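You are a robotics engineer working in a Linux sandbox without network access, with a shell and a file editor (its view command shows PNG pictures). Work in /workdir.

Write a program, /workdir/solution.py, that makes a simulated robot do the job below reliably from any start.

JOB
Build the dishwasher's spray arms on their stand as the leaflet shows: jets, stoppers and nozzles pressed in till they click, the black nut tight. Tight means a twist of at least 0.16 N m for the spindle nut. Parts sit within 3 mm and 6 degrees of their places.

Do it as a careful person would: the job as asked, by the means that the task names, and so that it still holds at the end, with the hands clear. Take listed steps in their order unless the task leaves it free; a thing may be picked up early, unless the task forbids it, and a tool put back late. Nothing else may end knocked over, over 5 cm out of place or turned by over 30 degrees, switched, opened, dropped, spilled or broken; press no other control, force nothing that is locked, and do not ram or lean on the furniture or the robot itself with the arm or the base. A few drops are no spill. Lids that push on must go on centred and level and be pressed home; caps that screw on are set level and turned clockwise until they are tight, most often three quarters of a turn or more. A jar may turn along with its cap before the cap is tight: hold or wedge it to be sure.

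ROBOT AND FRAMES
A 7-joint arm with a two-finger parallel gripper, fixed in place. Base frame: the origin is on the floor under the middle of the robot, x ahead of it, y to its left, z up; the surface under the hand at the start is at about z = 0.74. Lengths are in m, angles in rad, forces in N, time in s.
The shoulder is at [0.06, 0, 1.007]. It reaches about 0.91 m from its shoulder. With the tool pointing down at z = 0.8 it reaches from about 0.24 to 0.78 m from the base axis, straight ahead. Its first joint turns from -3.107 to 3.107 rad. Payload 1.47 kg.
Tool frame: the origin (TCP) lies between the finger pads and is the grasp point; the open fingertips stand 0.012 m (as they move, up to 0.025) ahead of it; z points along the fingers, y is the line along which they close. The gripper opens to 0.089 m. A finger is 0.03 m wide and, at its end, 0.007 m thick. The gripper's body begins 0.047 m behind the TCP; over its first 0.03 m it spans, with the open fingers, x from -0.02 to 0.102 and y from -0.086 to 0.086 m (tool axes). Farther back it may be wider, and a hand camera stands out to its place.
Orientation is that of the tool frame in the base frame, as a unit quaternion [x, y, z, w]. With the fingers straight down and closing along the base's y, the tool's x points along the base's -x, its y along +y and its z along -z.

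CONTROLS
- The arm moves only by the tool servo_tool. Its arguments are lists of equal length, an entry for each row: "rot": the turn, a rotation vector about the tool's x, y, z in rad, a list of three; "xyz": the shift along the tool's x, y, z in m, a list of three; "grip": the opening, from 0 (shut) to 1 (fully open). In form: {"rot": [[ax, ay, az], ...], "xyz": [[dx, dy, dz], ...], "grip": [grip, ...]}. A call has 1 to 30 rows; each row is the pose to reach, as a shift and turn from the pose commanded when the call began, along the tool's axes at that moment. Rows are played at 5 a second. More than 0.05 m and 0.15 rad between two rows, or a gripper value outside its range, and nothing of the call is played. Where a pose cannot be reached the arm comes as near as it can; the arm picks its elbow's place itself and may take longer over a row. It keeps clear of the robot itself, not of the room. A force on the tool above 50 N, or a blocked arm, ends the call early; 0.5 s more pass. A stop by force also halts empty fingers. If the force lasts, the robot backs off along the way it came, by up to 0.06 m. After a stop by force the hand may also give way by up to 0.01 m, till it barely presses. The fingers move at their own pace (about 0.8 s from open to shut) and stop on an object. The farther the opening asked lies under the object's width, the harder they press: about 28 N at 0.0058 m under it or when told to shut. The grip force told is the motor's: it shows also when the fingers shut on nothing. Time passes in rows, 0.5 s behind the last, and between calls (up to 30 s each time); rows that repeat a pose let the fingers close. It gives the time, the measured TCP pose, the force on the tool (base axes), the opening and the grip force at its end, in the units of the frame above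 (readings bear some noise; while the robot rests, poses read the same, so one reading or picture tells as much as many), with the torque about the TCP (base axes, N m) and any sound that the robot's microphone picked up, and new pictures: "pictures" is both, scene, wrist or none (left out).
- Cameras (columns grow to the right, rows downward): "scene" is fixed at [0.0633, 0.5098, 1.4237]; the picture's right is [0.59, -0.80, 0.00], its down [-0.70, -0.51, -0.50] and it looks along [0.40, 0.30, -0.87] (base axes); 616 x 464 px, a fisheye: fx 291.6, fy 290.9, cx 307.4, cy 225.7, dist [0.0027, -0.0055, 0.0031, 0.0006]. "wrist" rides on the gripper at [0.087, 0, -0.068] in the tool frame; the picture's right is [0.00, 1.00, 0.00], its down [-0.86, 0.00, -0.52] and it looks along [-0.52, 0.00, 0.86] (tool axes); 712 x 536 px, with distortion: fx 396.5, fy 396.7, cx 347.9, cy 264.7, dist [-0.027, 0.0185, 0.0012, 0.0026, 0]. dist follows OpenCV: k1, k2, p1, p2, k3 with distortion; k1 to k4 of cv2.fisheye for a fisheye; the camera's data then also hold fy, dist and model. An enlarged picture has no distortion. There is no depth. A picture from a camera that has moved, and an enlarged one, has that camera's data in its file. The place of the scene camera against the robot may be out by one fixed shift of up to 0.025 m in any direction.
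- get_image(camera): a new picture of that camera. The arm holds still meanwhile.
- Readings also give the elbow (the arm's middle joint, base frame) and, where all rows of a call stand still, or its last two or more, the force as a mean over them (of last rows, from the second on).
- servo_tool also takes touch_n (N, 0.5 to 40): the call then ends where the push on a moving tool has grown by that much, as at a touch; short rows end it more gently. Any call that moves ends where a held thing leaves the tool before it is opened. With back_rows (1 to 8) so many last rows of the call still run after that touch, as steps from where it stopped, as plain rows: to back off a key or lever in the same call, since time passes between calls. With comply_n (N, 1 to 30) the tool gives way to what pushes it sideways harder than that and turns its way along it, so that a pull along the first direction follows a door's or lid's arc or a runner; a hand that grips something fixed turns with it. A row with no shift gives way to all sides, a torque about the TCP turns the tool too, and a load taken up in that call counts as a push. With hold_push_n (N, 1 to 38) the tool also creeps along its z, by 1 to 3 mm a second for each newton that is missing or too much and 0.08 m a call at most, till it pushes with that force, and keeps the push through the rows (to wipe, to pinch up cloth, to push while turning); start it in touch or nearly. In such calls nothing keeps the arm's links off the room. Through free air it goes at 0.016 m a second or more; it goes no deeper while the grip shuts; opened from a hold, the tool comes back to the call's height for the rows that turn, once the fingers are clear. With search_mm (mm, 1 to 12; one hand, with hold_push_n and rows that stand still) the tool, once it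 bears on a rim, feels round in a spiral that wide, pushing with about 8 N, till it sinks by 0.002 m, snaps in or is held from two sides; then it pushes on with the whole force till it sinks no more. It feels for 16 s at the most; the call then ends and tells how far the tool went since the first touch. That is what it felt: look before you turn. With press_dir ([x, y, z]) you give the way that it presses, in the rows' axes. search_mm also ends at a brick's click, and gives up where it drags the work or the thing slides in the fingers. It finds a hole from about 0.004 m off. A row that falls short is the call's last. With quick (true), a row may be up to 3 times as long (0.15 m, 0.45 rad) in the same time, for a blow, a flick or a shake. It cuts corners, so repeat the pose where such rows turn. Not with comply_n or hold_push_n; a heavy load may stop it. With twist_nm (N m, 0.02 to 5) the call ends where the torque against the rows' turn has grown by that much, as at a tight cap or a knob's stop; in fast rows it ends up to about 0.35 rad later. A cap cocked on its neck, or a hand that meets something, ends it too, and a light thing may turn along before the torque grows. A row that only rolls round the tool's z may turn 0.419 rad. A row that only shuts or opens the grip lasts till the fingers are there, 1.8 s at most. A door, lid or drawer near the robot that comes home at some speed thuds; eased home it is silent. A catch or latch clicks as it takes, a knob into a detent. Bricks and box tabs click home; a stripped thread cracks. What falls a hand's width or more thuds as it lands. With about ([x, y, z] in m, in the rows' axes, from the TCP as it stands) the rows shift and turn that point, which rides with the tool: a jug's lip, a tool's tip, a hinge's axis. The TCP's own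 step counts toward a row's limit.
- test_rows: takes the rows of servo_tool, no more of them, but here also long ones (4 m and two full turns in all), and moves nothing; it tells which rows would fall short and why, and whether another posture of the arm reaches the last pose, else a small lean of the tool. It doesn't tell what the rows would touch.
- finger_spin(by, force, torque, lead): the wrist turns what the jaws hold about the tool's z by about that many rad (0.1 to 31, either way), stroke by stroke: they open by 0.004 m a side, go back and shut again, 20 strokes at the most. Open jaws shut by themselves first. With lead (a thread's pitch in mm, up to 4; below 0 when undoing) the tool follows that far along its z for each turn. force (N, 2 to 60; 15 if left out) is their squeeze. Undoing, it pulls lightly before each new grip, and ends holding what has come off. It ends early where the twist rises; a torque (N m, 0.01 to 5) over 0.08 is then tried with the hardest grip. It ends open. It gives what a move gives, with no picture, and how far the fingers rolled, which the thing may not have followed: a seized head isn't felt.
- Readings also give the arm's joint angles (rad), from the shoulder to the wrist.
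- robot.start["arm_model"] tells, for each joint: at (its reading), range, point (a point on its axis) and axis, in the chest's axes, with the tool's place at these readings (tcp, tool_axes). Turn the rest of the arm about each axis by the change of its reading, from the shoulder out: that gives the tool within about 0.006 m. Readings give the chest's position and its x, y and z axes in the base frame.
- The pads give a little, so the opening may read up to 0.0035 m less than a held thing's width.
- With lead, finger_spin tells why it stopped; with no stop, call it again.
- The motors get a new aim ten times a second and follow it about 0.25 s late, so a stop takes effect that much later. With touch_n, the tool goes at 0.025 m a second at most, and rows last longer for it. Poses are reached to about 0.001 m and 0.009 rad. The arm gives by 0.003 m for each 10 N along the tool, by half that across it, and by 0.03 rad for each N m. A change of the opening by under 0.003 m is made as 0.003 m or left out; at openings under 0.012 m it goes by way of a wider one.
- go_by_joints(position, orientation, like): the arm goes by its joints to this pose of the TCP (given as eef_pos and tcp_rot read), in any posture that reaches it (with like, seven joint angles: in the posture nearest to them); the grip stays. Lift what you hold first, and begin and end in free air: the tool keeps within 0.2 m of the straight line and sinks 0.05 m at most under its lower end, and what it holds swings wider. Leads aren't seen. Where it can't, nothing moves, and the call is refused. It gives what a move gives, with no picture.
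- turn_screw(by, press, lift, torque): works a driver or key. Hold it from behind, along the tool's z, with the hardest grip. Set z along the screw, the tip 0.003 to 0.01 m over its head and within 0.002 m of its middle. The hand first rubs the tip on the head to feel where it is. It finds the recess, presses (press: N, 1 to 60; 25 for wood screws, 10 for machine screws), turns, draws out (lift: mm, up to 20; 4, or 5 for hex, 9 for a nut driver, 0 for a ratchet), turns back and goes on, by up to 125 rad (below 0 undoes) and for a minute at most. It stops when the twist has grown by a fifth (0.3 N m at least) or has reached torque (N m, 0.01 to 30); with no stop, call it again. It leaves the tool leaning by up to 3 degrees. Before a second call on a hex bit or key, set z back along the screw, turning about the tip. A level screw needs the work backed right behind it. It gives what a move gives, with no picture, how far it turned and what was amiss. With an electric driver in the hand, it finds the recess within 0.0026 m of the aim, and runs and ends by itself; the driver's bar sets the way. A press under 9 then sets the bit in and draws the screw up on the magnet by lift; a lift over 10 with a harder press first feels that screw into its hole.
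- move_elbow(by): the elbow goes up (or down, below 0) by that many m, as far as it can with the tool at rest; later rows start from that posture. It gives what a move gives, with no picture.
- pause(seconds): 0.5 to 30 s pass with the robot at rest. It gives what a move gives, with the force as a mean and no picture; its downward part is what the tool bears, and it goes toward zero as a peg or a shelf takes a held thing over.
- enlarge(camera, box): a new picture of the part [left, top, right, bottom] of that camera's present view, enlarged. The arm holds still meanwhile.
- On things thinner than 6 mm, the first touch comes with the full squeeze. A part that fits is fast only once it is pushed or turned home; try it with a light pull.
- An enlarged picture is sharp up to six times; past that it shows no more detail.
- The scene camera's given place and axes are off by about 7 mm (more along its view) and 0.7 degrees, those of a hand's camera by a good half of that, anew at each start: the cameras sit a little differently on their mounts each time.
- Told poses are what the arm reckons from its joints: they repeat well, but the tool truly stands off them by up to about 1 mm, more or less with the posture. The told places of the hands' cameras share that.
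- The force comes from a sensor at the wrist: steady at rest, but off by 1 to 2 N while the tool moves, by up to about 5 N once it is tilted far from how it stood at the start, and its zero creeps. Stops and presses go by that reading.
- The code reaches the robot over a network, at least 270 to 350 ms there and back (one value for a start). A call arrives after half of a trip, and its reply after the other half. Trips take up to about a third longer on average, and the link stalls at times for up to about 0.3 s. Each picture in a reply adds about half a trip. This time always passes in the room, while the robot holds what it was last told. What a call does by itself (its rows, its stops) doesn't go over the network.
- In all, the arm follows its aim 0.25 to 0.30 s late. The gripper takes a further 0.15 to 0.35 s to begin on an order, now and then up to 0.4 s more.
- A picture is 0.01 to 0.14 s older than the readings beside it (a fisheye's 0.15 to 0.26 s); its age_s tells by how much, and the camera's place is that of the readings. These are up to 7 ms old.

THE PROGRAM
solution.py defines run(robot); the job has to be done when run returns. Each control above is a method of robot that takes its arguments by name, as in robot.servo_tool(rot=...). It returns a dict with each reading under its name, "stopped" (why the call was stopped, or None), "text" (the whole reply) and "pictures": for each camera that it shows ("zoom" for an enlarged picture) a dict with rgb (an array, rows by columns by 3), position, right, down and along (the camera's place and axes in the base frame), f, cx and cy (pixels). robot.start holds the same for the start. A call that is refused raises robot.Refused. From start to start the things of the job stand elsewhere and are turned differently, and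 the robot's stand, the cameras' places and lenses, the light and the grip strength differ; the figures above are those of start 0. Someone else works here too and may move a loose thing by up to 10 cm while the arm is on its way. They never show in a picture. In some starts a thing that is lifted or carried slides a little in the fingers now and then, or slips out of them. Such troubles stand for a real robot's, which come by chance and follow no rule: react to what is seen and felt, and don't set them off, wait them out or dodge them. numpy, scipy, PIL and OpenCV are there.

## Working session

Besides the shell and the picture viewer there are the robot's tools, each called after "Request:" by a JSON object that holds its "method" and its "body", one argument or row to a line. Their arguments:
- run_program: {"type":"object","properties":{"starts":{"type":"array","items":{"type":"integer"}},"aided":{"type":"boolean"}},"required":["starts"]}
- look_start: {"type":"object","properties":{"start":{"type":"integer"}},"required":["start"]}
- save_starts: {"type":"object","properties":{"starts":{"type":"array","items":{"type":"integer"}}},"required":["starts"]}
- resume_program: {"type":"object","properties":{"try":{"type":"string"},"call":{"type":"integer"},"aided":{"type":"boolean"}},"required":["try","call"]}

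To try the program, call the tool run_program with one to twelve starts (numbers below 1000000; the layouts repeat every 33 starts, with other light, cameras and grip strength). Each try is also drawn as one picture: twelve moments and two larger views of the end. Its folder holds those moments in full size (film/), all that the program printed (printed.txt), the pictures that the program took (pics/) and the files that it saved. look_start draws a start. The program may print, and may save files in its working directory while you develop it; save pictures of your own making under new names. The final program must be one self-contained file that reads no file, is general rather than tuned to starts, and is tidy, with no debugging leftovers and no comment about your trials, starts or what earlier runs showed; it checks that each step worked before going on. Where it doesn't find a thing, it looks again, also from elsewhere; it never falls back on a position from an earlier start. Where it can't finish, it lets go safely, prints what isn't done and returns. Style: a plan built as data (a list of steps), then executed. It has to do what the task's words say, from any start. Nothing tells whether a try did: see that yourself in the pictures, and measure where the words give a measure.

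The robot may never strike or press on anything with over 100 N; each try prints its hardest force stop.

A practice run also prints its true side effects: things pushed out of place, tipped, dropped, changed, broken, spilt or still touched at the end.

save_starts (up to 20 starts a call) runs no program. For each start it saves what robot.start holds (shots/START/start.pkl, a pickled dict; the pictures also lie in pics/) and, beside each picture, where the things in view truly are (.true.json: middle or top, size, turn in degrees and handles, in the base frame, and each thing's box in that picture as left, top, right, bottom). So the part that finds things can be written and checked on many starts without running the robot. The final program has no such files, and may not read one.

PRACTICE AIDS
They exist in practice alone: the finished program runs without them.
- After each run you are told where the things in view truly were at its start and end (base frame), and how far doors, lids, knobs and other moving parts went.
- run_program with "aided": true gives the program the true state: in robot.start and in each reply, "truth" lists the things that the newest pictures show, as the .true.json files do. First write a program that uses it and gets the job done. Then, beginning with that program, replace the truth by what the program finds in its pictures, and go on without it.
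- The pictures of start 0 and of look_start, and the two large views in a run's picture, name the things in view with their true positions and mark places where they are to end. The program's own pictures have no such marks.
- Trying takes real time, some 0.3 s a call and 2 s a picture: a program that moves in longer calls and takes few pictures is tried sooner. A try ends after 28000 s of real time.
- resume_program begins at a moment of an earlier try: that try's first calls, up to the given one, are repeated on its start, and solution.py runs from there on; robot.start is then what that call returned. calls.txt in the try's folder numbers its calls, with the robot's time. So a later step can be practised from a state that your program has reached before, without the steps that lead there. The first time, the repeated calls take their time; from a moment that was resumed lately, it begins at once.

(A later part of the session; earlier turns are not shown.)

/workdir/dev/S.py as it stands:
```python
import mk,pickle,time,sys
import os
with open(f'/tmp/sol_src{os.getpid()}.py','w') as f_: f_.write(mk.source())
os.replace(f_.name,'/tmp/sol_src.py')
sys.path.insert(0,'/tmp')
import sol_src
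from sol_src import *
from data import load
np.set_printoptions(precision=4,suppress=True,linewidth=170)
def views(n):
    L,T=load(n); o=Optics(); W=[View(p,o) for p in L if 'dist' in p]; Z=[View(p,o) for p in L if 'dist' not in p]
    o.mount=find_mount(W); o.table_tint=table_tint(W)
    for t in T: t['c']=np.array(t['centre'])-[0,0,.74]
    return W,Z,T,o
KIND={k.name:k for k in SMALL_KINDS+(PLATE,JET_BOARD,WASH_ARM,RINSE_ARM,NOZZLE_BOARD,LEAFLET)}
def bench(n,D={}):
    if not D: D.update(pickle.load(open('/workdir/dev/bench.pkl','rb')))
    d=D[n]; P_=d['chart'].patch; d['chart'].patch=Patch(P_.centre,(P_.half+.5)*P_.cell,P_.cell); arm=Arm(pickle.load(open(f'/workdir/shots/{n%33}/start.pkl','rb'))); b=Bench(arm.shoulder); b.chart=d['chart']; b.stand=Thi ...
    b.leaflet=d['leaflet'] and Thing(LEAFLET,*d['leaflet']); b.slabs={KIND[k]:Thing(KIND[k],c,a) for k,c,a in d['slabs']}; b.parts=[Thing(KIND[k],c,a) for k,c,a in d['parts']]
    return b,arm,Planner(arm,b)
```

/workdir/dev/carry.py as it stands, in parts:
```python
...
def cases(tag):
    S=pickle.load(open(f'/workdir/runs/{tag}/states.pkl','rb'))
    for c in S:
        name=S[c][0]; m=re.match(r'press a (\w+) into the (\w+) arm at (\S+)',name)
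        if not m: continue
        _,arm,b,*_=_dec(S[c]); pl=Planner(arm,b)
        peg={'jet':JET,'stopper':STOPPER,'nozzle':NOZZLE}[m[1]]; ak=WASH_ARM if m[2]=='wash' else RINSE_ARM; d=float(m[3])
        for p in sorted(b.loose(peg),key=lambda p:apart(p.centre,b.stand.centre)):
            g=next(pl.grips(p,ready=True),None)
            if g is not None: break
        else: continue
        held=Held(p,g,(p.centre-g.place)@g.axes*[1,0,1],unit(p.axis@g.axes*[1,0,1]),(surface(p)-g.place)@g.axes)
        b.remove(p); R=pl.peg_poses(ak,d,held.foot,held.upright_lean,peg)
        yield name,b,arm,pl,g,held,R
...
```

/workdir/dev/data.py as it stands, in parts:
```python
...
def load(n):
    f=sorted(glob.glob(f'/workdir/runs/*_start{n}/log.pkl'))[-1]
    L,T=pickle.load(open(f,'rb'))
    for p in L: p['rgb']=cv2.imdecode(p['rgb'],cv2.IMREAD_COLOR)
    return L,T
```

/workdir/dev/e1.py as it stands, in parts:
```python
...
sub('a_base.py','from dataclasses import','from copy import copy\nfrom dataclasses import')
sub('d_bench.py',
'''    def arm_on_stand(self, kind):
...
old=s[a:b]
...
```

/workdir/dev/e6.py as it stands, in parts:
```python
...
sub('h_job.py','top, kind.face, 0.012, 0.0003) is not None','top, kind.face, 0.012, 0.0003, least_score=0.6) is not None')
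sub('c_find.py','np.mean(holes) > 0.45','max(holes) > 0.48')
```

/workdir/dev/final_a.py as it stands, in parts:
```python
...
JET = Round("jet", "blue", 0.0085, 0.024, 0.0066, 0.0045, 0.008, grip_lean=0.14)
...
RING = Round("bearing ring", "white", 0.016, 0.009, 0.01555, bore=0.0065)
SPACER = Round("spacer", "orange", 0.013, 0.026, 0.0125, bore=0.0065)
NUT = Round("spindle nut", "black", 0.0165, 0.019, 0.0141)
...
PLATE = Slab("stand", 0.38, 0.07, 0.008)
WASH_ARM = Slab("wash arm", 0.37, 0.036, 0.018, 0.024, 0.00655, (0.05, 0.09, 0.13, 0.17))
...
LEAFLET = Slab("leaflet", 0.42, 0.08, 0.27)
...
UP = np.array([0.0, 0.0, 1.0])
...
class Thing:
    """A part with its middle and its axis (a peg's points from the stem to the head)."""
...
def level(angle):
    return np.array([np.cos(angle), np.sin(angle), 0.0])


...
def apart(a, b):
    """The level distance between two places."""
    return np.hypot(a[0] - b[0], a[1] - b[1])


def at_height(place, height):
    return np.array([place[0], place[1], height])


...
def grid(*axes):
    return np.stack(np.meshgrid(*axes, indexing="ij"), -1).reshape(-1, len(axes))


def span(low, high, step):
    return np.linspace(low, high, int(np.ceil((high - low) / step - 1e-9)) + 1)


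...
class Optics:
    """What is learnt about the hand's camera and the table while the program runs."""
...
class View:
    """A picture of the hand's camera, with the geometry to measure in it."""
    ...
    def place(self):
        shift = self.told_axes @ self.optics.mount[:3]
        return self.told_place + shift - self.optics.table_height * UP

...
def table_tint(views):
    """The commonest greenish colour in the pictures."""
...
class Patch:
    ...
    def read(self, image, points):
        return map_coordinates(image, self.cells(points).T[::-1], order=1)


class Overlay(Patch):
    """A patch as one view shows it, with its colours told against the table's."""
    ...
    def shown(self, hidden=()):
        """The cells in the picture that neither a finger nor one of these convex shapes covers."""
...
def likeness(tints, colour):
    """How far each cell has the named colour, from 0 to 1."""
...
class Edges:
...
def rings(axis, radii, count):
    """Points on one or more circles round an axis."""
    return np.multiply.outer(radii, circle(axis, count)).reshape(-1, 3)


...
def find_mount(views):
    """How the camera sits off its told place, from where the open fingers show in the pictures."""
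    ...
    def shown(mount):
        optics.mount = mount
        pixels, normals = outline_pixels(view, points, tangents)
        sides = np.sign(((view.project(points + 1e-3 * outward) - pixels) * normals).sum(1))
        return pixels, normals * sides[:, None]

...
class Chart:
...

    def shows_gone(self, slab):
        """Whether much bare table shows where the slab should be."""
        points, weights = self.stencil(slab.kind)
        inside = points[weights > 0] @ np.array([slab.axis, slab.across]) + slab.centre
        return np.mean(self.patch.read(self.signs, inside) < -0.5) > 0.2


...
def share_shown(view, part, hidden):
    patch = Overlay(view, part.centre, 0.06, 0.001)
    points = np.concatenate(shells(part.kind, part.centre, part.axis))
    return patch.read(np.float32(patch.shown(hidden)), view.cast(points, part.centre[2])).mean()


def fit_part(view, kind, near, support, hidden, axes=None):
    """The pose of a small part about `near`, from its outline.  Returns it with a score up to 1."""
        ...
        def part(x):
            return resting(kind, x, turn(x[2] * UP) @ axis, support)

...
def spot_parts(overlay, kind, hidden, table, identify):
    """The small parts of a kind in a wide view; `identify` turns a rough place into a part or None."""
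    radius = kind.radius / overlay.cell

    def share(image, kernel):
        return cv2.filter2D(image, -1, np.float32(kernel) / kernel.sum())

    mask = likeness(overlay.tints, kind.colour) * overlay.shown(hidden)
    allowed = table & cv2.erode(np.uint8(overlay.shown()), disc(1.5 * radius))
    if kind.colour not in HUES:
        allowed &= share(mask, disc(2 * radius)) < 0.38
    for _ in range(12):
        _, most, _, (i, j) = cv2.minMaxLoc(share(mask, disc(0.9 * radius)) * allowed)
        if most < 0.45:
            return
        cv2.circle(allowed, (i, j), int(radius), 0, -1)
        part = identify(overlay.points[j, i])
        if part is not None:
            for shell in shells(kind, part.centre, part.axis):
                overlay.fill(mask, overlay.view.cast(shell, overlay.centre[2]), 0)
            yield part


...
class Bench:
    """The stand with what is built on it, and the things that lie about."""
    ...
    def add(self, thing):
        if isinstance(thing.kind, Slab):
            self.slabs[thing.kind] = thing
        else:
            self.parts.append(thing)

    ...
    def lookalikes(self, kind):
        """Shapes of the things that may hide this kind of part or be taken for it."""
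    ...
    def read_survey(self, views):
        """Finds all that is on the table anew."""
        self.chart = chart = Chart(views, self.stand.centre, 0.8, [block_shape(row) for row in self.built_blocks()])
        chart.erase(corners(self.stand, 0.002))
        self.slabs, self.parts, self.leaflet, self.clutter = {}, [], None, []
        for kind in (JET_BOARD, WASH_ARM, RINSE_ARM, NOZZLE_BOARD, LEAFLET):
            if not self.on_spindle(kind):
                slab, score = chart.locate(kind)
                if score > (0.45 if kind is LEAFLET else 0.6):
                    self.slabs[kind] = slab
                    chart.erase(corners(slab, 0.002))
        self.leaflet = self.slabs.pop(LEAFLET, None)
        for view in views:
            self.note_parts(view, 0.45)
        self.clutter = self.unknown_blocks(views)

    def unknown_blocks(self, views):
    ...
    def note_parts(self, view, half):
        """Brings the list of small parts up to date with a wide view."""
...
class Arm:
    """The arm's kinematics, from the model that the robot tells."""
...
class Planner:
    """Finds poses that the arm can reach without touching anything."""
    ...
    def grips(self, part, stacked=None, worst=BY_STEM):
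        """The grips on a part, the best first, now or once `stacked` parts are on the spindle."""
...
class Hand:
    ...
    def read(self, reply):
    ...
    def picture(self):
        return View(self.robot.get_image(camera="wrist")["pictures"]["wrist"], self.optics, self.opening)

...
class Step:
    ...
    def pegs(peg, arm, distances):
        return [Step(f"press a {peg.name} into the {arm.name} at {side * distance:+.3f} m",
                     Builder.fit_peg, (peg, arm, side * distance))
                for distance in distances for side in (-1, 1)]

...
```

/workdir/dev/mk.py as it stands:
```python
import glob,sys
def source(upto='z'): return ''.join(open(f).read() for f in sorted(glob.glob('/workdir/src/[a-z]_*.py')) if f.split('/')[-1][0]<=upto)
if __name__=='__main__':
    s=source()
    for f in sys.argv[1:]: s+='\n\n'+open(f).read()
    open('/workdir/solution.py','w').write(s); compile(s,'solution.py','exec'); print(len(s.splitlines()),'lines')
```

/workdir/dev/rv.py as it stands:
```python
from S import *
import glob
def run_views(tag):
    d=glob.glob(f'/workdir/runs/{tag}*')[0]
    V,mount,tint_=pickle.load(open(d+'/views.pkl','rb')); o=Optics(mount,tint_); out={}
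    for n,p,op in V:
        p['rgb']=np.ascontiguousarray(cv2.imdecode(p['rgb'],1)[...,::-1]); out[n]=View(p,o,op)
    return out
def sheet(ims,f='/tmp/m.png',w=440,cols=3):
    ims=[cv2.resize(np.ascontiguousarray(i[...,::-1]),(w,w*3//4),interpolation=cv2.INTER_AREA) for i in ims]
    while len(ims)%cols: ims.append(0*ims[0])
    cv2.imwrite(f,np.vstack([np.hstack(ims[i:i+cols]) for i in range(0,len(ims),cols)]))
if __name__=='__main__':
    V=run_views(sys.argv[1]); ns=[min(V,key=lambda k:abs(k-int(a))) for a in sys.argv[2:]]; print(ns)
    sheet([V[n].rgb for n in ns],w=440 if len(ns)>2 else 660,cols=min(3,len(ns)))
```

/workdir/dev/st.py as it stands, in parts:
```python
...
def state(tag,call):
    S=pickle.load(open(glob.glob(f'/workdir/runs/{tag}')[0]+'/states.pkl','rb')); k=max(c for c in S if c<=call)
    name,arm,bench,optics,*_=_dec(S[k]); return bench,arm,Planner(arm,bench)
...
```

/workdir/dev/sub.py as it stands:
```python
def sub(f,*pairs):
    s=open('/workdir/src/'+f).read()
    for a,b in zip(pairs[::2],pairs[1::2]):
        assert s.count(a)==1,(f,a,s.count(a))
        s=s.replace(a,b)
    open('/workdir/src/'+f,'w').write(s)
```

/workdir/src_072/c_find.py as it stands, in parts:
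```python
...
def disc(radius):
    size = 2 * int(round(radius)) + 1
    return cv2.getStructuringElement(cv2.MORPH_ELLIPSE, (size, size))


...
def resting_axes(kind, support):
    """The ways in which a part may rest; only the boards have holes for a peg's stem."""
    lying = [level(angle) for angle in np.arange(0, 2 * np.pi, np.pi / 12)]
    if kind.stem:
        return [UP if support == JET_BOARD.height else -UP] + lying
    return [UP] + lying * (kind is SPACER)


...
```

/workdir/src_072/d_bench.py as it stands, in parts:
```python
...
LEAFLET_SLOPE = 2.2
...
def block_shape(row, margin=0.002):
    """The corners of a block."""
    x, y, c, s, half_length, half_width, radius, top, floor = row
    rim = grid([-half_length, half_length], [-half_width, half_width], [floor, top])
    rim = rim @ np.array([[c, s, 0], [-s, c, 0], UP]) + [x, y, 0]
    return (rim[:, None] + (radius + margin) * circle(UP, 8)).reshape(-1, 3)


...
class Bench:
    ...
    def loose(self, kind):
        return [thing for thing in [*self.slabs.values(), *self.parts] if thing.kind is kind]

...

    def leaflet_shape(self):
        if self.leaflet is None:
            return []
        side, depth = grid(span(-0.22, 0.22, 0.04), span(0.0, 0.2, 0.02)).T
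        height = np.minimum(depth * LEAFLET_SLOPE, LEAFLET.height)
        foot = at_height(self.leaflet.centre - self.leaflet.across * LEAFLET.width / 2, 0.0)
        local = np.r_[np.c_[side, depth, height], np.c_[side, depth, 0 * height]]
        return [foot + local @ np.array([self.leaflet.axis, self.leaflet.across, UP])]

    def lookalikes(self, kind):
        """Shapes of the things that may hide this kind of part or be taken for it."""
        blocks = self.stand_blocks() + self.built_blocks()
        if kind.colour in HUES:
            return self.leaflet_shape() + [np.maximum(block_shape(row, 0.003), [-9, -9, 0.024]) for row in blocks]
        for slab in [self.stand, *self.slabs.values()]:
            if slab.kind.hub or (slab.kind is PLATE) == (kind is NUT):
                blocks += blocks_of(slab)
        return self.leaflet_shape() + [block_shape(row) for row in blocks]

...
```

View /tmp/m.png

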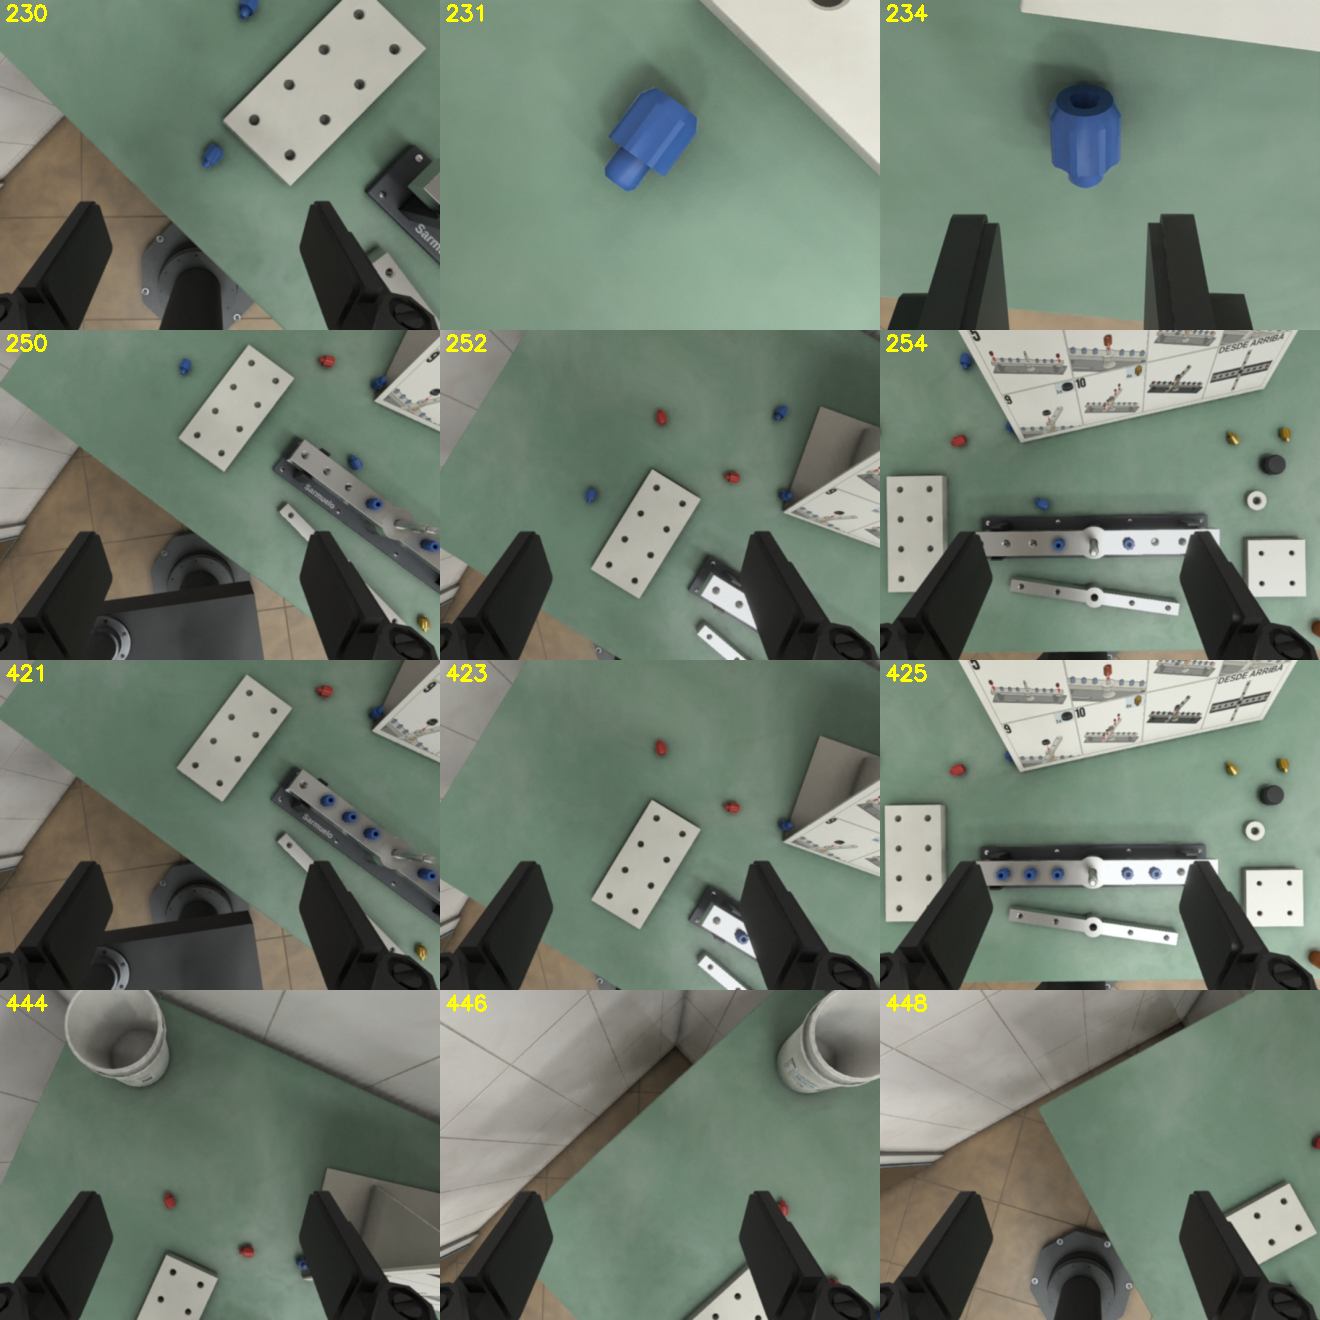

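```bash
cd /workdir/runs; grep -l "slipped" 0[3-7]*_start*/printed.txt | while read f; do echo "$(dirname $f) | $(grep slipped $f | cut -c1-50 | tr '\n' ';') | $(tail -1 $f | cut -c1-60)"; done; ls -d 0[3-7]*_start* | wc -l
```

```text
036_start29 | press a jet into the wash arm at +0.090 m: the par; | Not done: press a stopper into the wash arm at -0.170 m; pre
037_start67 | press a stopper into the wash arm at -0.170 m: the; | Not done: press a stopper into the wash arm at +0.170 m; put
037_start77 | press a nozzle into the rinse arm at +0.122 m: the; | The spray arms are built.
037_start87 | press a nozzle into the rinse arm at -0.122 m: the;press a nozzle into the rinse arm at -0.122 m: the; | The spray arms are built.
037_start90 | clear the stand: the part slipped out of the finge; | The spray arms are built.
038_start67 | press a jet into the wash arm at -0.090 m: the par; | The spray arms are built.
038_start77 | press a jet into the wash arm at +0.090 m: the par;press a jet into the wash arm at +0.130 m: the par;press a jet into the wash arm at +0.130 m: the par; | The spray arms are built.
041_start88 | put the spacer on the spindle: the part slipped ou; | The spray arms are built.
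041_start89 | put the wash arm on the spindle: the part slipped ; | The spray arms are built.
044_start88 | press a jet into the wash arm at +0.130 m: the par; | Not done: press a jet into the wash arm at +0.130 m; press a
044_start89 | put the spacer on the spindle: the part slipped ou; | The spray arms are built.
044_start96 | put the bearing ring on the spindle: the part slip;press a nozzle into the rinse arm at +0.122 m: the;press a nozzle into the rinse arm at +0.122 m: the; | The spray arms are built.
044_start97 | put the wash arm on the spindle: the part slipped ; | Not done: put the wash arm on the spindle; press a jet into 
044_start99 | put the wash arm on the spindle: the part slipped ;press a nozzle into the rinse arm at -0.062 m: the;press a nozzle into the rinse arm at +0.122 m: the; | The spray arms are built.
045_start36 | mishap the part slipped out of the fingers; | DROP spacer z 0.22 lean 0.0 roll 0.196 z 0.013
048_start105 | press a jet into the wash arm at -0.130 m: the par; | The spray arms are built.
048_start107 | press a jet into the wash arm at -0.050 m: the par;press a nozzle into the rinse arm at +0.122 m: the; | The spray arms are built.
048_start108 | press a stopper into the wash arm at +0.170 m: the; | The spray arms are built.
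048_start109 | press a jet into the wash arm at -0.050 m: the par;press a nozzle into the rinse arm at -0.122 m: the;press a nozzle into the rinse arm at -0.122 m: the; | Not done: press a nozzle into the rinse arm at +0.122 m; lea
048_start110 | press a jet into the wash arm at +0.130 m: the par; | The spray arms are built.
048_start114 | put the rinse arm on the spindle: the part slipped; | The spray arms are built.
048_start115 | press a nozzle into the rinse arm at +0.062 m: the; | The spray arms are built.
050_start109 | press a nozzle into the rinse arm at -0.122 m: the;press a nozzle into the rinse arm at -0.122 m: the; | FAILED press a nozzle into the rinse arm at +0.122 m
053_start119 | press a jet into the wash arm at -0.090 m: the par; | AttributeError: 'Slab' object has no attribute 'radius'
053_start120 | press a jet into the wash arm at +0.090 m: the par;press a nozzle into the rinse arm at -0.062 m: the; | The spray arms are built.
053_start121 | press a jet into the wash arm at +0.130 m: the par;press a stopper into the wash arm at +0.170 m: the;put the spacer on the spindle: the part slipped ou; | The spray arms are built.
053_start122 | press a jet into the wash arm at -0.090 m: the par; | The spray arms are built.
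053_start124 | press a jet into the wash arm at -0.050 m: the par;press a jet into the wash arm at +0.050 m: the par;put the bearing ring on the spindle: the part slip; | The spray arms are built.
053_start126 | press a nozzle into the rinse arm at +0.122 m: the; | The spray arms are built.
054_start119 | put the bearing ring on the spindle: the part slip; | The spray arms are built.
054_start43 | put the bearing ring on the spindle: the part slip; | The spray arms are built.
054_start57 | put the rinse arm on the spindle: the part slipped; | The spray arms are built.
055_start129 | press a nozzle into the rinse arm at -0.122 m: the; | The spray arms are built.
055_start134 | clear the stand: the part slipped out of the finge;put the rinse arm on the spindle: the part slipped;press a nozzle into the rinse arm at -0.062 m: the;press a nozzle into the rinse arm at +0.122 m: the; | The spray arms are built.
055_start136 | put the bearing ring on the spindle: the part slip; | The spray arms are built.
055_start139 | clear the stand: the part slipped out of the finge; | The spray arms are built.
055_start140 | put the bearing ring on the spindle: the part slip;put the wash arm on the spindle: the part slipped ;press a jet into the wash arm at +0.130 m: the par; | The spray arms are built.
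056_start142 | put the rinse arm on the spindle: the part slipped; | The spray arms are built.
056_start143 | press a stopper into the wash arm at -0.170 m: the; | The spray arms are built.
056_start145 | press a stopper into the wash arm at +0.170 m: the;press a stopper into the wash arm at +0.170 m: the; | The spray arms are built.
056_start148 | clear the stand: the part slipped out of the finge;press a stopper into the wash arm at +0.170 m: the;press a nozzle into the rinse arm at +0.062 m: the; | Not done: press a nozzle into the rinse arm at +0.122 m; lea
056_start151 | put the spacer on the spindle: the part slipped ou; | The spray arms are built.
062_start152 | put the rinse arm on the spindle: the part slipped;press a nozzle into the rinse arm at -0.122 m: the; | The spray arms are built.
062_start154 | press a stopper into the wash arm at +0.170 m: the; | The spray arms are built.
062_start156 | press a jet into the wash arm at -0.090 m: the par; | Not done: press a jet into the wash arm at +0.130 m; press a
062_start158 | press a jet into the wash arm at +0.090 m: the par;press a stopper into the wash arm at -0.170 m: the;press a stopper into the wash arm at -0.170 m: the;press a nozzle into the rinse arm at -0.062 m: the; | Not done: press a nozzle into the rinse arm at +0.122 m; lea
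062_start160 | press a jet into the wash arm at +0.130 m: the par; | The spray arms are built.
065_start164 | put the rinse arm on the spindle: the part slipped; | Not done: put the rinse arm on the spindle; put the bearing 
065_start166 | press a jet into the wash arm at +0.090 m: the par; | The spray arms are built.
065_start167 | put the bearing ring on the spindle: the part slip;put the bearing ring on the spindle: the part slip;put the rinse arm on the spindle: the part slipped;press a nozzle into the rinse arm at +0.122 m: the; | The spray arms are built.
065_start168 | put the wash arm on the spindle: the part slipped ; | The spray arms are built.
065_start169 | press a jet into the wash arm at +0.130 m: the par;press a stopper into the wash arm at +0.170 m: the;put the spacer on the spindle: the part slipped ou;press a nozzle into the rinse arm at +0.122 m: the; | The spray arms are built.
065_start171 | press a nozzle into the rinse arm at +0.122 m: the;press a nozzle into the rinse arm at +0.122 m: the; | The spray arms are built.
065_start174 | put the rinse arm on the spindle: the part slipped;press a nozzle into the rinse arm at -0.062 m: the; | The spray arms are built.
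072_start180 | put the rinse arm on the spindle: the part slipped; | The spray arms are built.
072_start181 | clear the stand: the part slipped out of the finge; | The spray arms are built.
073_start1002 | put the spacer on the spindle: the part slipped ou; | The spray arms are built.
073_start1003 | press a jet into the wash arm at -0.090 m: the par; | Not done: press a jet into the wash arm at +0.130 m; press a
073_start1004 | put the bearing ring on the spindle: the part slip; | Not done: put the bearing ring on the spindle; put the spind
073_start1005 | press a nozzle into the rinse arm at +0.122 m: the; | The spray arms are built.
073_start1006 | clear the stand: the part slipped out of the finge; | The spray arms are built.
073_start1008 | press a jet into the wash arm at +0.130 m: the par; | The spray arms are built.
190
```

```bash
cd /workdir/dev; ls; cat xr.py; cat data.py | head -30
```

```text
S.py
ba0.py
bench.pkl
c1.py
c2.py
c3.py
c4.py
c5.py
c6.py
c7.py
c8.py
cal0.npy
cam0.py
carry.py
carry2.py
circ0.py
d1.py
data.py
e1.py
e10.py
e11.py
e12.py
e13.py
e2.py
e3.py
e4.py
e4h.py
e5.py
e6.py
e7.py
e8.py
e9.py
fcal.pkl
fcal.py
fcal2.py
fcal3.py
final_a.py
hard.pkl
kin.py
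lib0.py
log.py
mk.py
mont.py
nuts.pkl
o1.py
p1.py
p2.py
p3.py
p4.py
p5.py
p6.py
pv.py
q1.py
q2.py
q3.py
q4.py
res.sh
rv.py
s1.py
slabs.pkl
sm.py
st.py
sub.py
syn.py
t1.py
t2.py
t3.py
t4.py
t5.py
t6.py
t7.py
t8.py
t9.py
v1.py
v2.py
v3.py
x0.py
x1.py
x10.py
x11.py
x12.py
x2.py
x3.py
x4.py
x5.py
x6.py
x7.py
x8.py
x9.py
xr.py
xr_args.py
def run(robot):
    robot=_R(robot)
    try:
        b,name=restore(robot,_TAG,_CALL)
        plan=make_plan(); k=[s.name for s in plan].index(name)
        if name=='put the bearing ring on the spindle' and b.bench.stacked>1: k=max(i for i,s in enumerate(plan) if s.name==name)
        if name=='clear the stand': k=[i for i,s in enumerate(plan) if s.name==name][{0:0,1:1,3:2}[b.bench.stacked]]
        for step in plan[k:k+_COUNT]:
            if not attempt(b,step): print('FAILED',step.name); break
    except Exception: traceback.print_exc(); traceback.print_exc(file=_F)
    o=_B.hand.optics; pickle.dump((_V,o.mount,o.table_tint),open('views.pkl','wb'))
import pickle,glob,cv2,numpy as np
def load(n):
    f=sorted(glob.glob(f'/workdir/runs/*_start{n}/log.pkl'))[-1]
    L,T=pickle.load(open(f,'rb'))
    for p in L: p['rgb']=cv2.imdecode(p['rgb'],cv2.IMREAD_COLOR)
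    return L,T
```

```bash
cd /workdir/dev; export OMP_NUM_THREADS=1; cat ../runs/073_start1003/pics/250_wrist.json; cat > pl.py <<'E'
from S import *
import glob,json
def pic(tag,n,o):
    d=glob.glob(f'/workdir/runs/{tag}*')[0]; f=glob.glob(f'{d}/pics/{n:03d}_*.png'); f=[x for x in f if 'scene' not in x][0]
    p=json.load(open(f[:-3]+'json')); p['rgb']=np.ascontiguousarray(cv2.imread(f)[...,::-1]); return View(p,o)
E
python3 - <<'E'
from pl import *
o=Optics(); v=pic('073_start1003',250,o); print(v.picture.keys())
E
```

```text
{"position": [0.1186, 0.4011, 1.1602], "right": [0.9895, -0.1442, -0.005], "down": [-0.1442, -0.9895, 0.0045], "along": [-0.0056, -0.0038, -1.0], "f": 396.5, "cx": 347.9, "cy": 264.7, "fy": 396.7, "dist": [-0.027, 0.0185, 0.0012, 0.0026, 0], "model": "radial", "age_s": 0.036}dict_keys(['position', 'right', 'down', 'along', 'f', 'cx', 'cy', 'fy', 'dist', 'model', 'age_s', 'rgb'])
```

```bash
cd /workdir/runs/073_start1003; python3 - <<'E'
import cv2,numpy as np
ims=[]
for n,(x,y) in ((250,(378,53)),(252,(345,165)),(444,(302,275)),(254,(130,98))):
    i=cv2.imread(f'pics/{n}_wrist.png'); s=712/440; x,y=int(x*s),int(y*s)
    i=cv2.copyMakeBorder(i,100,100,100,100,0); ims.append(cv2.resize(i[y+20:y+180,x+20:x+180],None,fx=3,fy=3,interpolation=cv2.INTER_CUBIC))
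cv2.imwrite('/tmp/m.png',np.vstack([np.hstack(ims[:2]),np.hstack(ims[2:])]))
E
```

```text
(no output)
```

View /tmp/m.png

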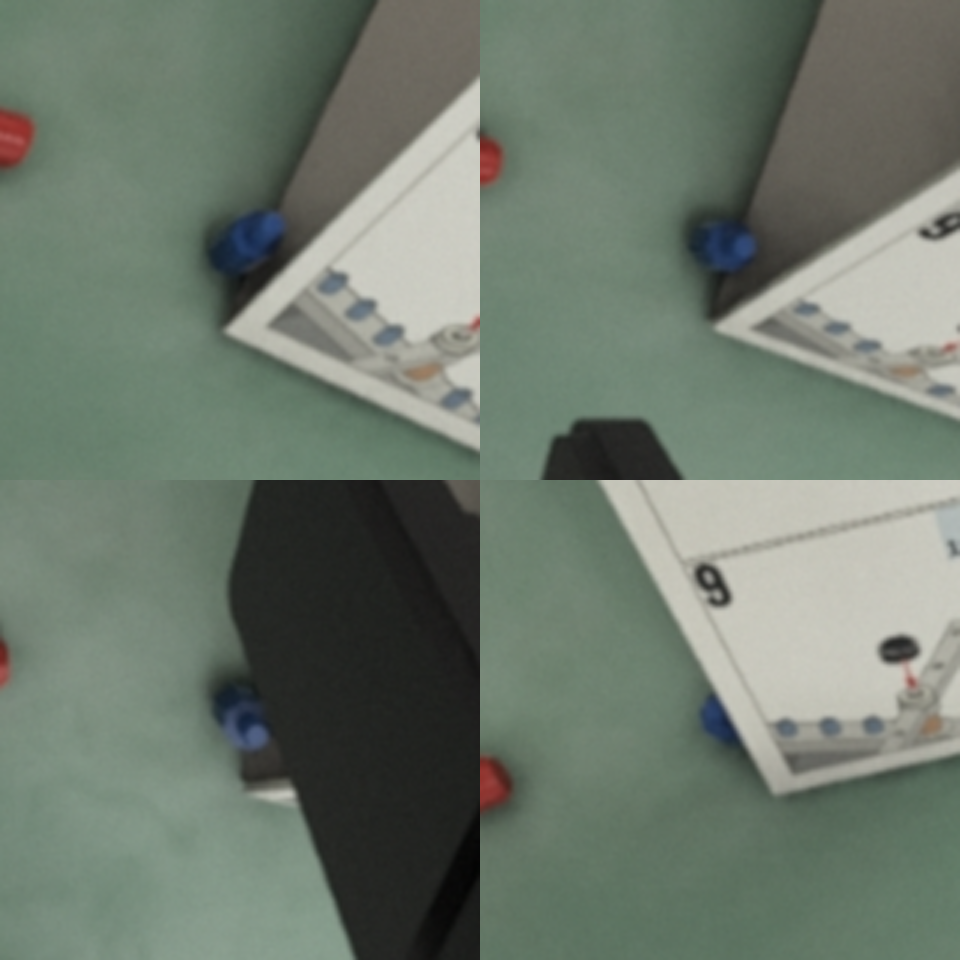

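```bash
cd /workdir/dev; export OMP_NUM_THREADS=1; cat > u1.py <<'E'
from pl import *
tag='073_start1003'
o=Optics(); W=[pic(tag,n,o) for n in (3,6,8,10,13,15)]; o.table_tint=table_tint(W); o.mount=find_mount(W)
arm=Arm(pickle.load(open(f'/workdir/shots/{1003%33}/start.pkl','rb'))); b=Bench(arm.shoulder)
b.stand=Thing(PLATE,np.array([.382,.3115,.004]),level(-np.pi/4)); b.stacked=2
for d in (.05,-.05,.09,-.09,-.13): b.pegs[WASH_ARM,d]=True
V=[pic(tag,n,o) for n in (421,423,425,427,429,432,434,436,438,440,442,444,446,448)]
t=time.time(); b.read_survey(V); print(time.time()-t)
print(b.leaflet.centre,b.leaflet.axis,[(p.kind.name,p.centre,p.axis) for p in b.parts],len(b.clutter))
j=np.array([.418,.539,.012]); d=j-b.leaflet.centre; print(d@b.leaflet.axis,d@b.leaflet.across)
for v in V:
    p=Thing(JET,j,-UP); s=share_shown(v,p,b.lookalikes(JET)); s0=share_shown(v,p,[])
    if s0>0:
        f,sc=fit_part(v,JET,j,0,b.lookalikes(JET)); f0,sc0=fit_part(v,JET,j,0,[]); print(v.place,round(s,2),round(s0,2),f.centre,f.axis,round(sc,2),'|',f0.centre,f0.axis,round(sc0,2))
pl=Planner(arm,b); p=Thing(JET,j,-UP); b.add(p)
for g in islice(pl.grips(p),3): print(g.hold,g.place)
E
python3 u1.py
```

```text
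6.905270099639893
[0.6076 0.4251 0.135 ] [ 0.839  -0.5441  0.    ] [('stopper', array([0.337 , 0.5877, 0.0082]), array([ 0.932 , -0.3625,  0.    ])), ('stopper', array([0.2463, 0.7145, 0.0082]), array([-0.0353, -0.9994,  0.    ])), ('nozzle', array([0.4347, 0.126 , 0.0067]), array([0.0969, 0.9953, 0.    ])), ('spacer', array([ 0.534 , -0.0723,  0.013 ]), array([0., 0., 1.])), ('bearing ring', array([0.6148, 0.1586, 0.0045]), array([0., 0., 1.])), ('spindle nut', array([0.6731, 0.1817, 0.0095]), array([0., 0., 1.])), ('nozzle', array([0.6814, 0.0342, 0.0067]), array([-0.6525,  0.7578,  0.    ])), ('nozzle', array([0.727 , 0.1986, 0.0067]), array([0.5334, 0.8459, 0.    ])), ('nozzle', array([0.6633, 0.2609, 0.0067]), array([-0.2914, -0.9566,  0.    ]))] 2
-0.22109403988638285 -0.0075878922063575245
[0.1228 0.3965 0.4186] 0.21 1.0 [0.4221 0.5412 0.0082] [-0.8448 -0.5351  0.    ] 0.33 | [0.418  0.5391 0.012 ] [ 0.  0. -1.] 0.8
[0.2075 0.5933 0.4186] 0.18 1.0 [0.4196 0.5325 0.0082] [-0.261   0.9653  0.    ] 0.18 | [0.4182 0.5372 0.012 ] [ 0.  0. -1.] 0.76
[0.436  0.3601 0.4188] 0.0 1.0 [0.416  0.5344 0.0082] [-0.2207 -0.9753  0.    ] 0.03 | [0.4155 0.5412 0.012 ] [ 0.  0. -1.] -0.1
[0.4833 0.1963 0.4189] 0.0 1.0 [0.4121 0.5344 0.0082] [-0.0683 -0.9977  0.    ] 0.04 | [0.4117 0.5449 0.0082] [0.9869 0.1611 0.    ] -0.56
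[0.2758 0.4081 0.4181] 0.4 1.0 [0.4181 0.5387 0.012 ] [ 0.  0. -1.] 0.51 | [0.4176 0.5394 0.012 ] [ 0.  0. -1.] 0.73
Hold(heading=np.float64(2.3844979913588524), width=0.017, point=array([0.418 , 0.539 , 0.0168]), shift=-0.012, lean=-0.55, roll=0.0, rank=2) [0.4028 0.5534 0.0292]
Hold(heading=np.float64(2.734497991358852), width=0.017, point=array([0.418 , 0.539 , 0.0168]), shift=-0.012, lean=-0.55, roll=0.0, rank=2) [0.3987 0.5473 0.0292]
Hold(heading=np.float64(2.3844979913588524), width=0.017, point=array([0.418 , 0.539 , 0.0168]), shift=-0.012, lean=-0.55, roll=0.0, rank=2) [0.4027 0.5534 0.0292]
```

```bash
cd /workdir/dev; export OMP_NUM_THREADS=1; ls ../runs/*/views.pkl | wc -l; ls ../runs/*/states.pkl | wc -l; cat st.py; du -sh ../runs; df -h /workdir | tail -1
```

```text
171
155
from rv import *
import zlib
G=vars(sol_src); src=open('/workdir/dev/log.py').read()
exec(src[src.index('_KINDS='):src.index('class _R')])
def state(tag,call):
    S=pickle.load(open(glob.glob(f'/workdir/runs/{tag}')[0]+'/states.pkl','rb')); k=max(c for c in S if c<=call)
    name,arm,bench,optics,*_=_dec(S[k]); return bench,arm,Planner(arm,bench)
def gs(g): h=g.hold; return 'hd %.2f w %.0f sh %.0f lean %.2f roll %.2f rank %d op %.0f z %.1f'%(wrap(h.heading),1000*h.width,1000*h.shift,h.lean,h.roll,h.rank,1000*g.opening,1000*g.place[2])
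14G	../runs
/dev/vda        252G   16G   66G  20% /
```

```bash
cd /workdir/dev; export OMP_NUM_THREADS=1; cp -r ../src ../src_073; python3 - <<'E'
from sub import sub
sub('c_find.py','''    return [UP] + lying * (kind is SPACER)''','''    return [UP] + lying * (kind is not NUT)''')
sub('d_bench.py','''    def leaflet_shape(self):
        if self.leaflet is None:
            return []
        side, depth = grid(span(-0.22, 0.22, 0.04), span(0.0, 0.2, 0.02)).T
        height = np.minimum(depth * LEAFLET_SLOPE, LEAFLET.height)
        foot = at_height(self.leaflet.centre - self.leaflet.across * LEAFLET.width / 2, 0.0)
        local = np.r_[np.c_[side, depth, height], np.c_[side, depth, 0 * height]]
        return [foot + local @ np.array([self.leaflet.axis, self.leaflet.across, UP])]
''','''    def leaflet_shape(self, print_only=False):
        """The leaflet with what props it up, or only its printed face."""
        if self.leaflet is None:
            return []
        top = LEAFLET.height / LEAFLET_SLOPE
        if print_only:
            profile = [(0.0, 0.0), (0.01, 0.0), (top, LEAFLET.height), (top + 0.03, LEAFLET.height)]
        else:
            profile = [(0.0, 0.0), (0.2, 0.0), (top, LEAFLET.height), (0.2, LEAFLET.height)]
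        half = LEAFLET.length / 2 + (0.0 if print_only else 0.01)
        local = np.array([(side, *corner) for side in (-half, half) for corner in profile])
        foot = at_height(self.leaflet.centre - self.leaflet.across * LEAFLET.width / 2, 0.0)
        return [foot + local @ np.array([self.leaflet.axis, self.leaflet.across, UP])]
''','''            return self.leaflet_shape() + [np.maximum(block_shape(row, 0.003), [-9, -9, 0.024]) for row in blocks]''',
'''            return self.leaflet_shape(True) + [np.maximum(block_shape(row, 0.003), [-9, -9, 0.024]) for row in blocks]''')
E
python3 u1.py; cat > u2.py <<'E'
from pl import *
tag='073_start1004'
o=Optics(); W=[pic(tag,n,o) for n in (3,6,9,11,14,16,19,21)]; o.table_tint=table_tint(W); o.mount=find_mount(W)
arm=Arm(pickle.load(open(f'/workdir/shots/{1004%33}/start.pkl','rb'))); b=Bench(arm.shoulder)
b.stand=Thing(PLATE,np.array([.417,.276,.004]),level(-np.pi/4))
V=[pic(tag,n,o) for n in (126,128,130,133,135)]
b.read_survey(V)
print([(p.kind.name,p.centre,p.axis) for p in b.loose(RING)],len(b.clutter))
j=np.array([.417,.276,.024])+0.065*level(-np.pi/4)
for v in V+[pic(tag,177,o)]:
    h=b.lookalikes(RING); ov=Overlay(v,at_height(j,.01),.06,.0015); m=likeness(ov.tints,'white')*ov.shown(h); r=RING.radius/.0015
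    sh=lambda k:cv2.filter2D(m,-1,np.float32(k)/k.sum())
    s=sh(disc(.9*r)); _,most,_,(i,k)=cv2.minMaxLoc(s); near=ov.points[k,i]
    f,sc=fit_part(v,RING,near,.008,h); print(v.place,round(most,2),round(float(sh(disc(2*r))[k,i]),2),near,f.centre,f.axis,round(sc,2))
E
python3 u2.py
```

```text
8.514955043792725
[0.6076 0.4251 0.135 ] [ 0.839  -0.5441  0.    ] [('bearing ring', array([0.376 , 0.9345, 0.0154]), array([ 0.4452, -0.8954,  0.    ])), ('stopper', array([0.337 , 0.5877, 0.0082]), array([ 0.932 , -0.3625,  0.    ])), ('stopper', array([0.2463, 0.7145, 0.0082]), array([-0.0353, -0.9994,  0.    ])), ('jet', array([0.4179, 0.5396, 0.012 ]), array([ 0.,  0., -1.])), ('nozzle', array([0.4347, 0.126 , 0.0067]), array([0.0969, 0.9953, 0.    ])), ('spacer', array([ 0.534 , -0.0723,  0.013 ]), array([0., 0., 1.])), ('bearing ring', array([0.6148, 0.1586, 0.0045]), array([0., 0., 1.])), ('spindle nut', array([0.6731, 0.1817, 0.0095]), array([0., 0., 1.])), ('nozzle', array([0.6814, 0.0342, 0.0067]), array([-0.6525,  0.7578,  0.    ])), ('nozzle', array([0.727 , 0.1986, 0.0067]), array([0.5334, 0.8459, 0.    ])), ('nozzle', array([0.6633, 0.2609, 0.0067]), array([-0.2914, -0.9566,  0.    ])), ('bearing ring', array([1.0682, 0.1516, 0.0154]), array([ 0.6088, -0.7933,  0.    ])), ('bearing ring', array([1.0932, 0.1817, 0.0154]), array([ 0.9512, -0.3085,  0.    ]))] 2
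-0.22109403988638285 -0.0075878922063575245
[0.1228 0.3965 0.4186] 1.0 1.0 [0.418  0.5391 0.012 ] [ 0.  0. -1.] 0.8 | [0.418  0.5391 0.012 ] [ 0.  0. -1.] 0.8
[0.2075 0.5933 0.4186] 1.0 1.0 [0.4182 0.5372 0.012 ] [ 0.  0. -1.] 0.76 | [0.4182 0.5372 0.012 ] [ 0.  0. -1.] 0.76
[0.436  0.3601 0.4188] 0.65 1.0 [0.4218 0.5402 0.0082] [-0.9758  0.2185  0.    ] 0.25 | [0.4155 0.5412 0.012 ] [ 0.  0. -1.] -0.1
[0.4833 0.1963 0.4189] 0.26 1.0 [0.4204 0.5472 0.0082] [ 0.9988 -0.0494  0.    ] 0.1 | [0.4117 0.5449 0.0082] [0.9869 0.1611 0.    ] -0.56
[0.2758 0.4081 0.4181] 1.0 1.0 [0.4176 0.5394 0.012 ] [ 0.  0. -1.] 0.73 | [0.4176 0.5394 0.012 ] [ 0.  0. -1.] 0.73
[('bearing ring', array([0.4642, 0.0268, 0.0045]), array([0., 0., 1.]))] 0
[0.152  0.3698 0.4196] 0.43 0.1 [0.4855 0.221  0.01  ] [0.4868 0.2242 0.0234] [-0.6696 -0.7427  0.    ] 0.24
[0.2363 0.5652 0.4202] 0.0 0.0 [0.403 0.17  0.01 ] [0.3958 0.1629 0.0125] [0. 0. 1.] 0.0
[0.4698 0.3342 0.4202] 0.4 0.1 [0.4675 0.2225 0.01  ] [0.4676 0.2261 0.0234] [-1.      0.0051  0.    ] 0.86
[0.7035 0.1031 0.42  ] 0.0 0.0 [0.403 0.17  0.01 ] [0.3904 0.1649 0.0125] [0. 0. 1.] 0.11
[0.5065 0.0172 0.42  ] 0.46 0.14 [0.4705 0.2435 0.01  ] [0.4677 0.2321 0.0234] [1.    0.003 0.   ] 0.87
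[0.4139 0.2777 0.3003] 0.43 0.12 [0.472 0.224 0.01 ] [0.4701 0.2267 0.0234] [0.9985 0.055  0.    ] 0.68
```

```bash
cd /workdir/dev; export OMP_NUM_THREADS=1; python3 - <<'E'
from sub import sub
sub('c_find.py','''        if most < 0.45:
            return''','''        if most < min(0.45, 0.6 * kind.length / kind.radius):      # a ring on its edge shows little
            return''',
'''    def shows_gone(self, slab):''','''    def shows_bare(self, place):
        """Whether there is bare table at a place in any of the views."""
        return self.patch.read(np.float32(self.bare), place + rings(UP, [0.004, 0.009], 12)).mean() > 0.85

    def shows_gone(self, slab):''')
sub('d_bench.py','''            self.note_parts(view, 0.45)
''','''            self.note_parts(view, 0.45)
        self.parts = [part for part in self.parts if not chart.shows_bare(part.centre)]
''')
E
python3 u1.py | head -2; python3 u2.py | head -1
cat > u3.py <<'E'
import sys,importlib.util
from st import *
import copy as cp
sp=importlib.util.spec_from_file_location('old','/workdir/dev/final_a.py'); old=importlib.util.module_from_spec(sp); sys.modules['old']=old; sp.loader.exec_module(old)
def conv(b):
    k=lambda K:next(v for v in vars(old).values() if isinstance(v,(old.Round,old.Slab)) and v.name==K.name)
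    th=lambda t:t and old.Thing(k(t.kind),t.centre,t.axis,t.seen_from)
    o=old.Bench(b.shoulder); o.stand=th(b.stand); o.stacked=b.stacked; o.rinse_axis=b.rinse_axis; o.pegs={(k(a),d):v for (a,d),v in b.pegs.items()}
    o.chart=b.chart; o.leaflet=th(b.leaflet); o.slabs={k(a):th(t) for a,t in b.slabs.items()}; o.parts=[th(p) for p in b.parts]
    return o
def diff(a,b): return [(p.kind.name,np.round(1000*p.centre).astype(int).tolist(),'lying'*bool(p.lying)) for p in a if not any(q.kind.name==p.kind.name and apart(p.centre,q.centre)<.012 and q.lying==p.lying for q in b)]
runs=[os.path.basename(os.path.dirname(f)) for f in sorted(glob.glob('/workdir/runs/*/states.pkl')) if os.path.exists(f.replace('states','views'))]
runs=[r for r in runs if r[:3] in ('055','056','062','065','072')][int(sys.argv[1])::2]
for tag in runs:
    V=run_views(tag); S_=pickle.load(open(f'/workdir/runs/{tag}/states.pkl','rb')); ks=sorted(S_)
    wide=[n for n in sorted(V) if 'dist' in V[n].picture]; groups=[]; singles=[]
    for n in wide:
        if V[n].place[2]>.405:
            if groups and n-groups[-1][-1]<=5: groups[-1].append(n)
            else: groups.append([n])
        elif n>ks[1]: singles.append(n)
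    for g in [g for g in groups if len(g)>=4][:3]:
        b=state(tag,max(g[0],ks[1]))[0]; o=conv(b); vs=[V[n] for n in g[:14]]
        b.read_survey(vs); o.read_survey(vs)
        new,gone=diff(b.parts,o.parts),diff(o.parts,b.parts)
        if new or gone: print(tag,'survey',g[0],len(g),'NEW',new,'GONE',gone,flush=True)
    for n in singles[::3]:
        b=state(tag,n)[0]; b.parts=[]; o=conv(b); b.note_parts(V[n],.25); o.note_parts(V[n],.25)
        new,gone=diff(b.parts,o.parts),diff(o.parts,b.parts)
        if new or gone: print(tag,'view',n,'NEW',new,'GONE',gone,flush=True)
print('done',len(runs))
E
(python3 u3.py 0 > /tmp/u3_0.txt 2>&1 &) ; sleep 3; timeout 540 python3 u3.py 1 > /tmp/u3_1.txt 2>&1; cat /tmp/u3_?.txt | cut -c1-260 | head -70
```

```text
10.574663162231445
[0.6076 0.4251 0.135 ] [ 0.839  -0.5441  0.    ] [('stopper', array([0.337 , 0.5877, 0.0082]), array([ 0.932 , -0.3625,  0.    ])), ('stopper', array([0.2463, 0.7145, 0.0082]), array([-0.0353, -0.9994,  0.    ])), ('jet', array([0.4179, 0.5396, 0.012 ]), array([ 0.,  0., -1.])), ('nozzle', array([0.4347, 0.126 , 0.0067]), array([0.0969, 0.9953, 0.    ])), ('spacer', array([ 0.534 , -0.0723,  0.013 ]), array([0., 0., 1.])), ('bearing ring', array([0.6148, 0.1586, 0.0045]), array([0., 0., 1.])), ('spindle nut', array([0.6731, 0.1817, 0.0095]), array([0., 0., 1.])), ('nozzle', array([0.6814, 0.0342, 0.0067]), array([-0.6525,  0.7578,  0.    ])), ('nozzle', array([0.727 , 0.1986, 0.0067]), array([0.5334, 0.8459, 0.    ])), ('nozzle', array([0.6633, 0.2609, 0.0067]), array([-0.2914, -0.9566,  0.    ])), ('bearing ring', array([1.0682, 0.1516, 0.0154]), array([ 0.6088, -0.7933,  0.    ])), ('bearing ring', array([1.0183, 0.1816, 0.0154]), array([-0.4577, -0.8891,  0.    ]))] 2
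[('bearing ring', array([0.4642, 0.0268, 0.0045]), array([0., 0., 1.])), ('bearing ring', array([0.468 , 0.2314, 0.0234]), array([-0.9998, -0.02  ,  0.    ]))] 0
056_start146 survey 770 19 NEW [('bearing ring', [341, 891, 15], 'lying'), ('bearing ring', [373, 973, 15], 'lying'), ('bearing ring', [1110, 116, 15], 'lying')] GONE []
056_start146 view 74 NEW [('bearing ring', [416, 77, 4], '')] GONE []
Traceback (most recent call last):
  File "/workdir/dev/u3.py", line 24, in <module>
    b.read_survey(vs); o.read_survey(vs)
    ~~~~~~~~~~~~~^^^^
  File "/tmp/sol_src.py", line 967, in read_survey
    self.chart = chart = Chart(views, self.stand.centre, 0.8, [block_shape(row) for row in self.built_blocks()])
                                      ^^^^^^^^^^^^^^^^^
AttributeError: 'NoneType' object has no attribute 'centre'
```

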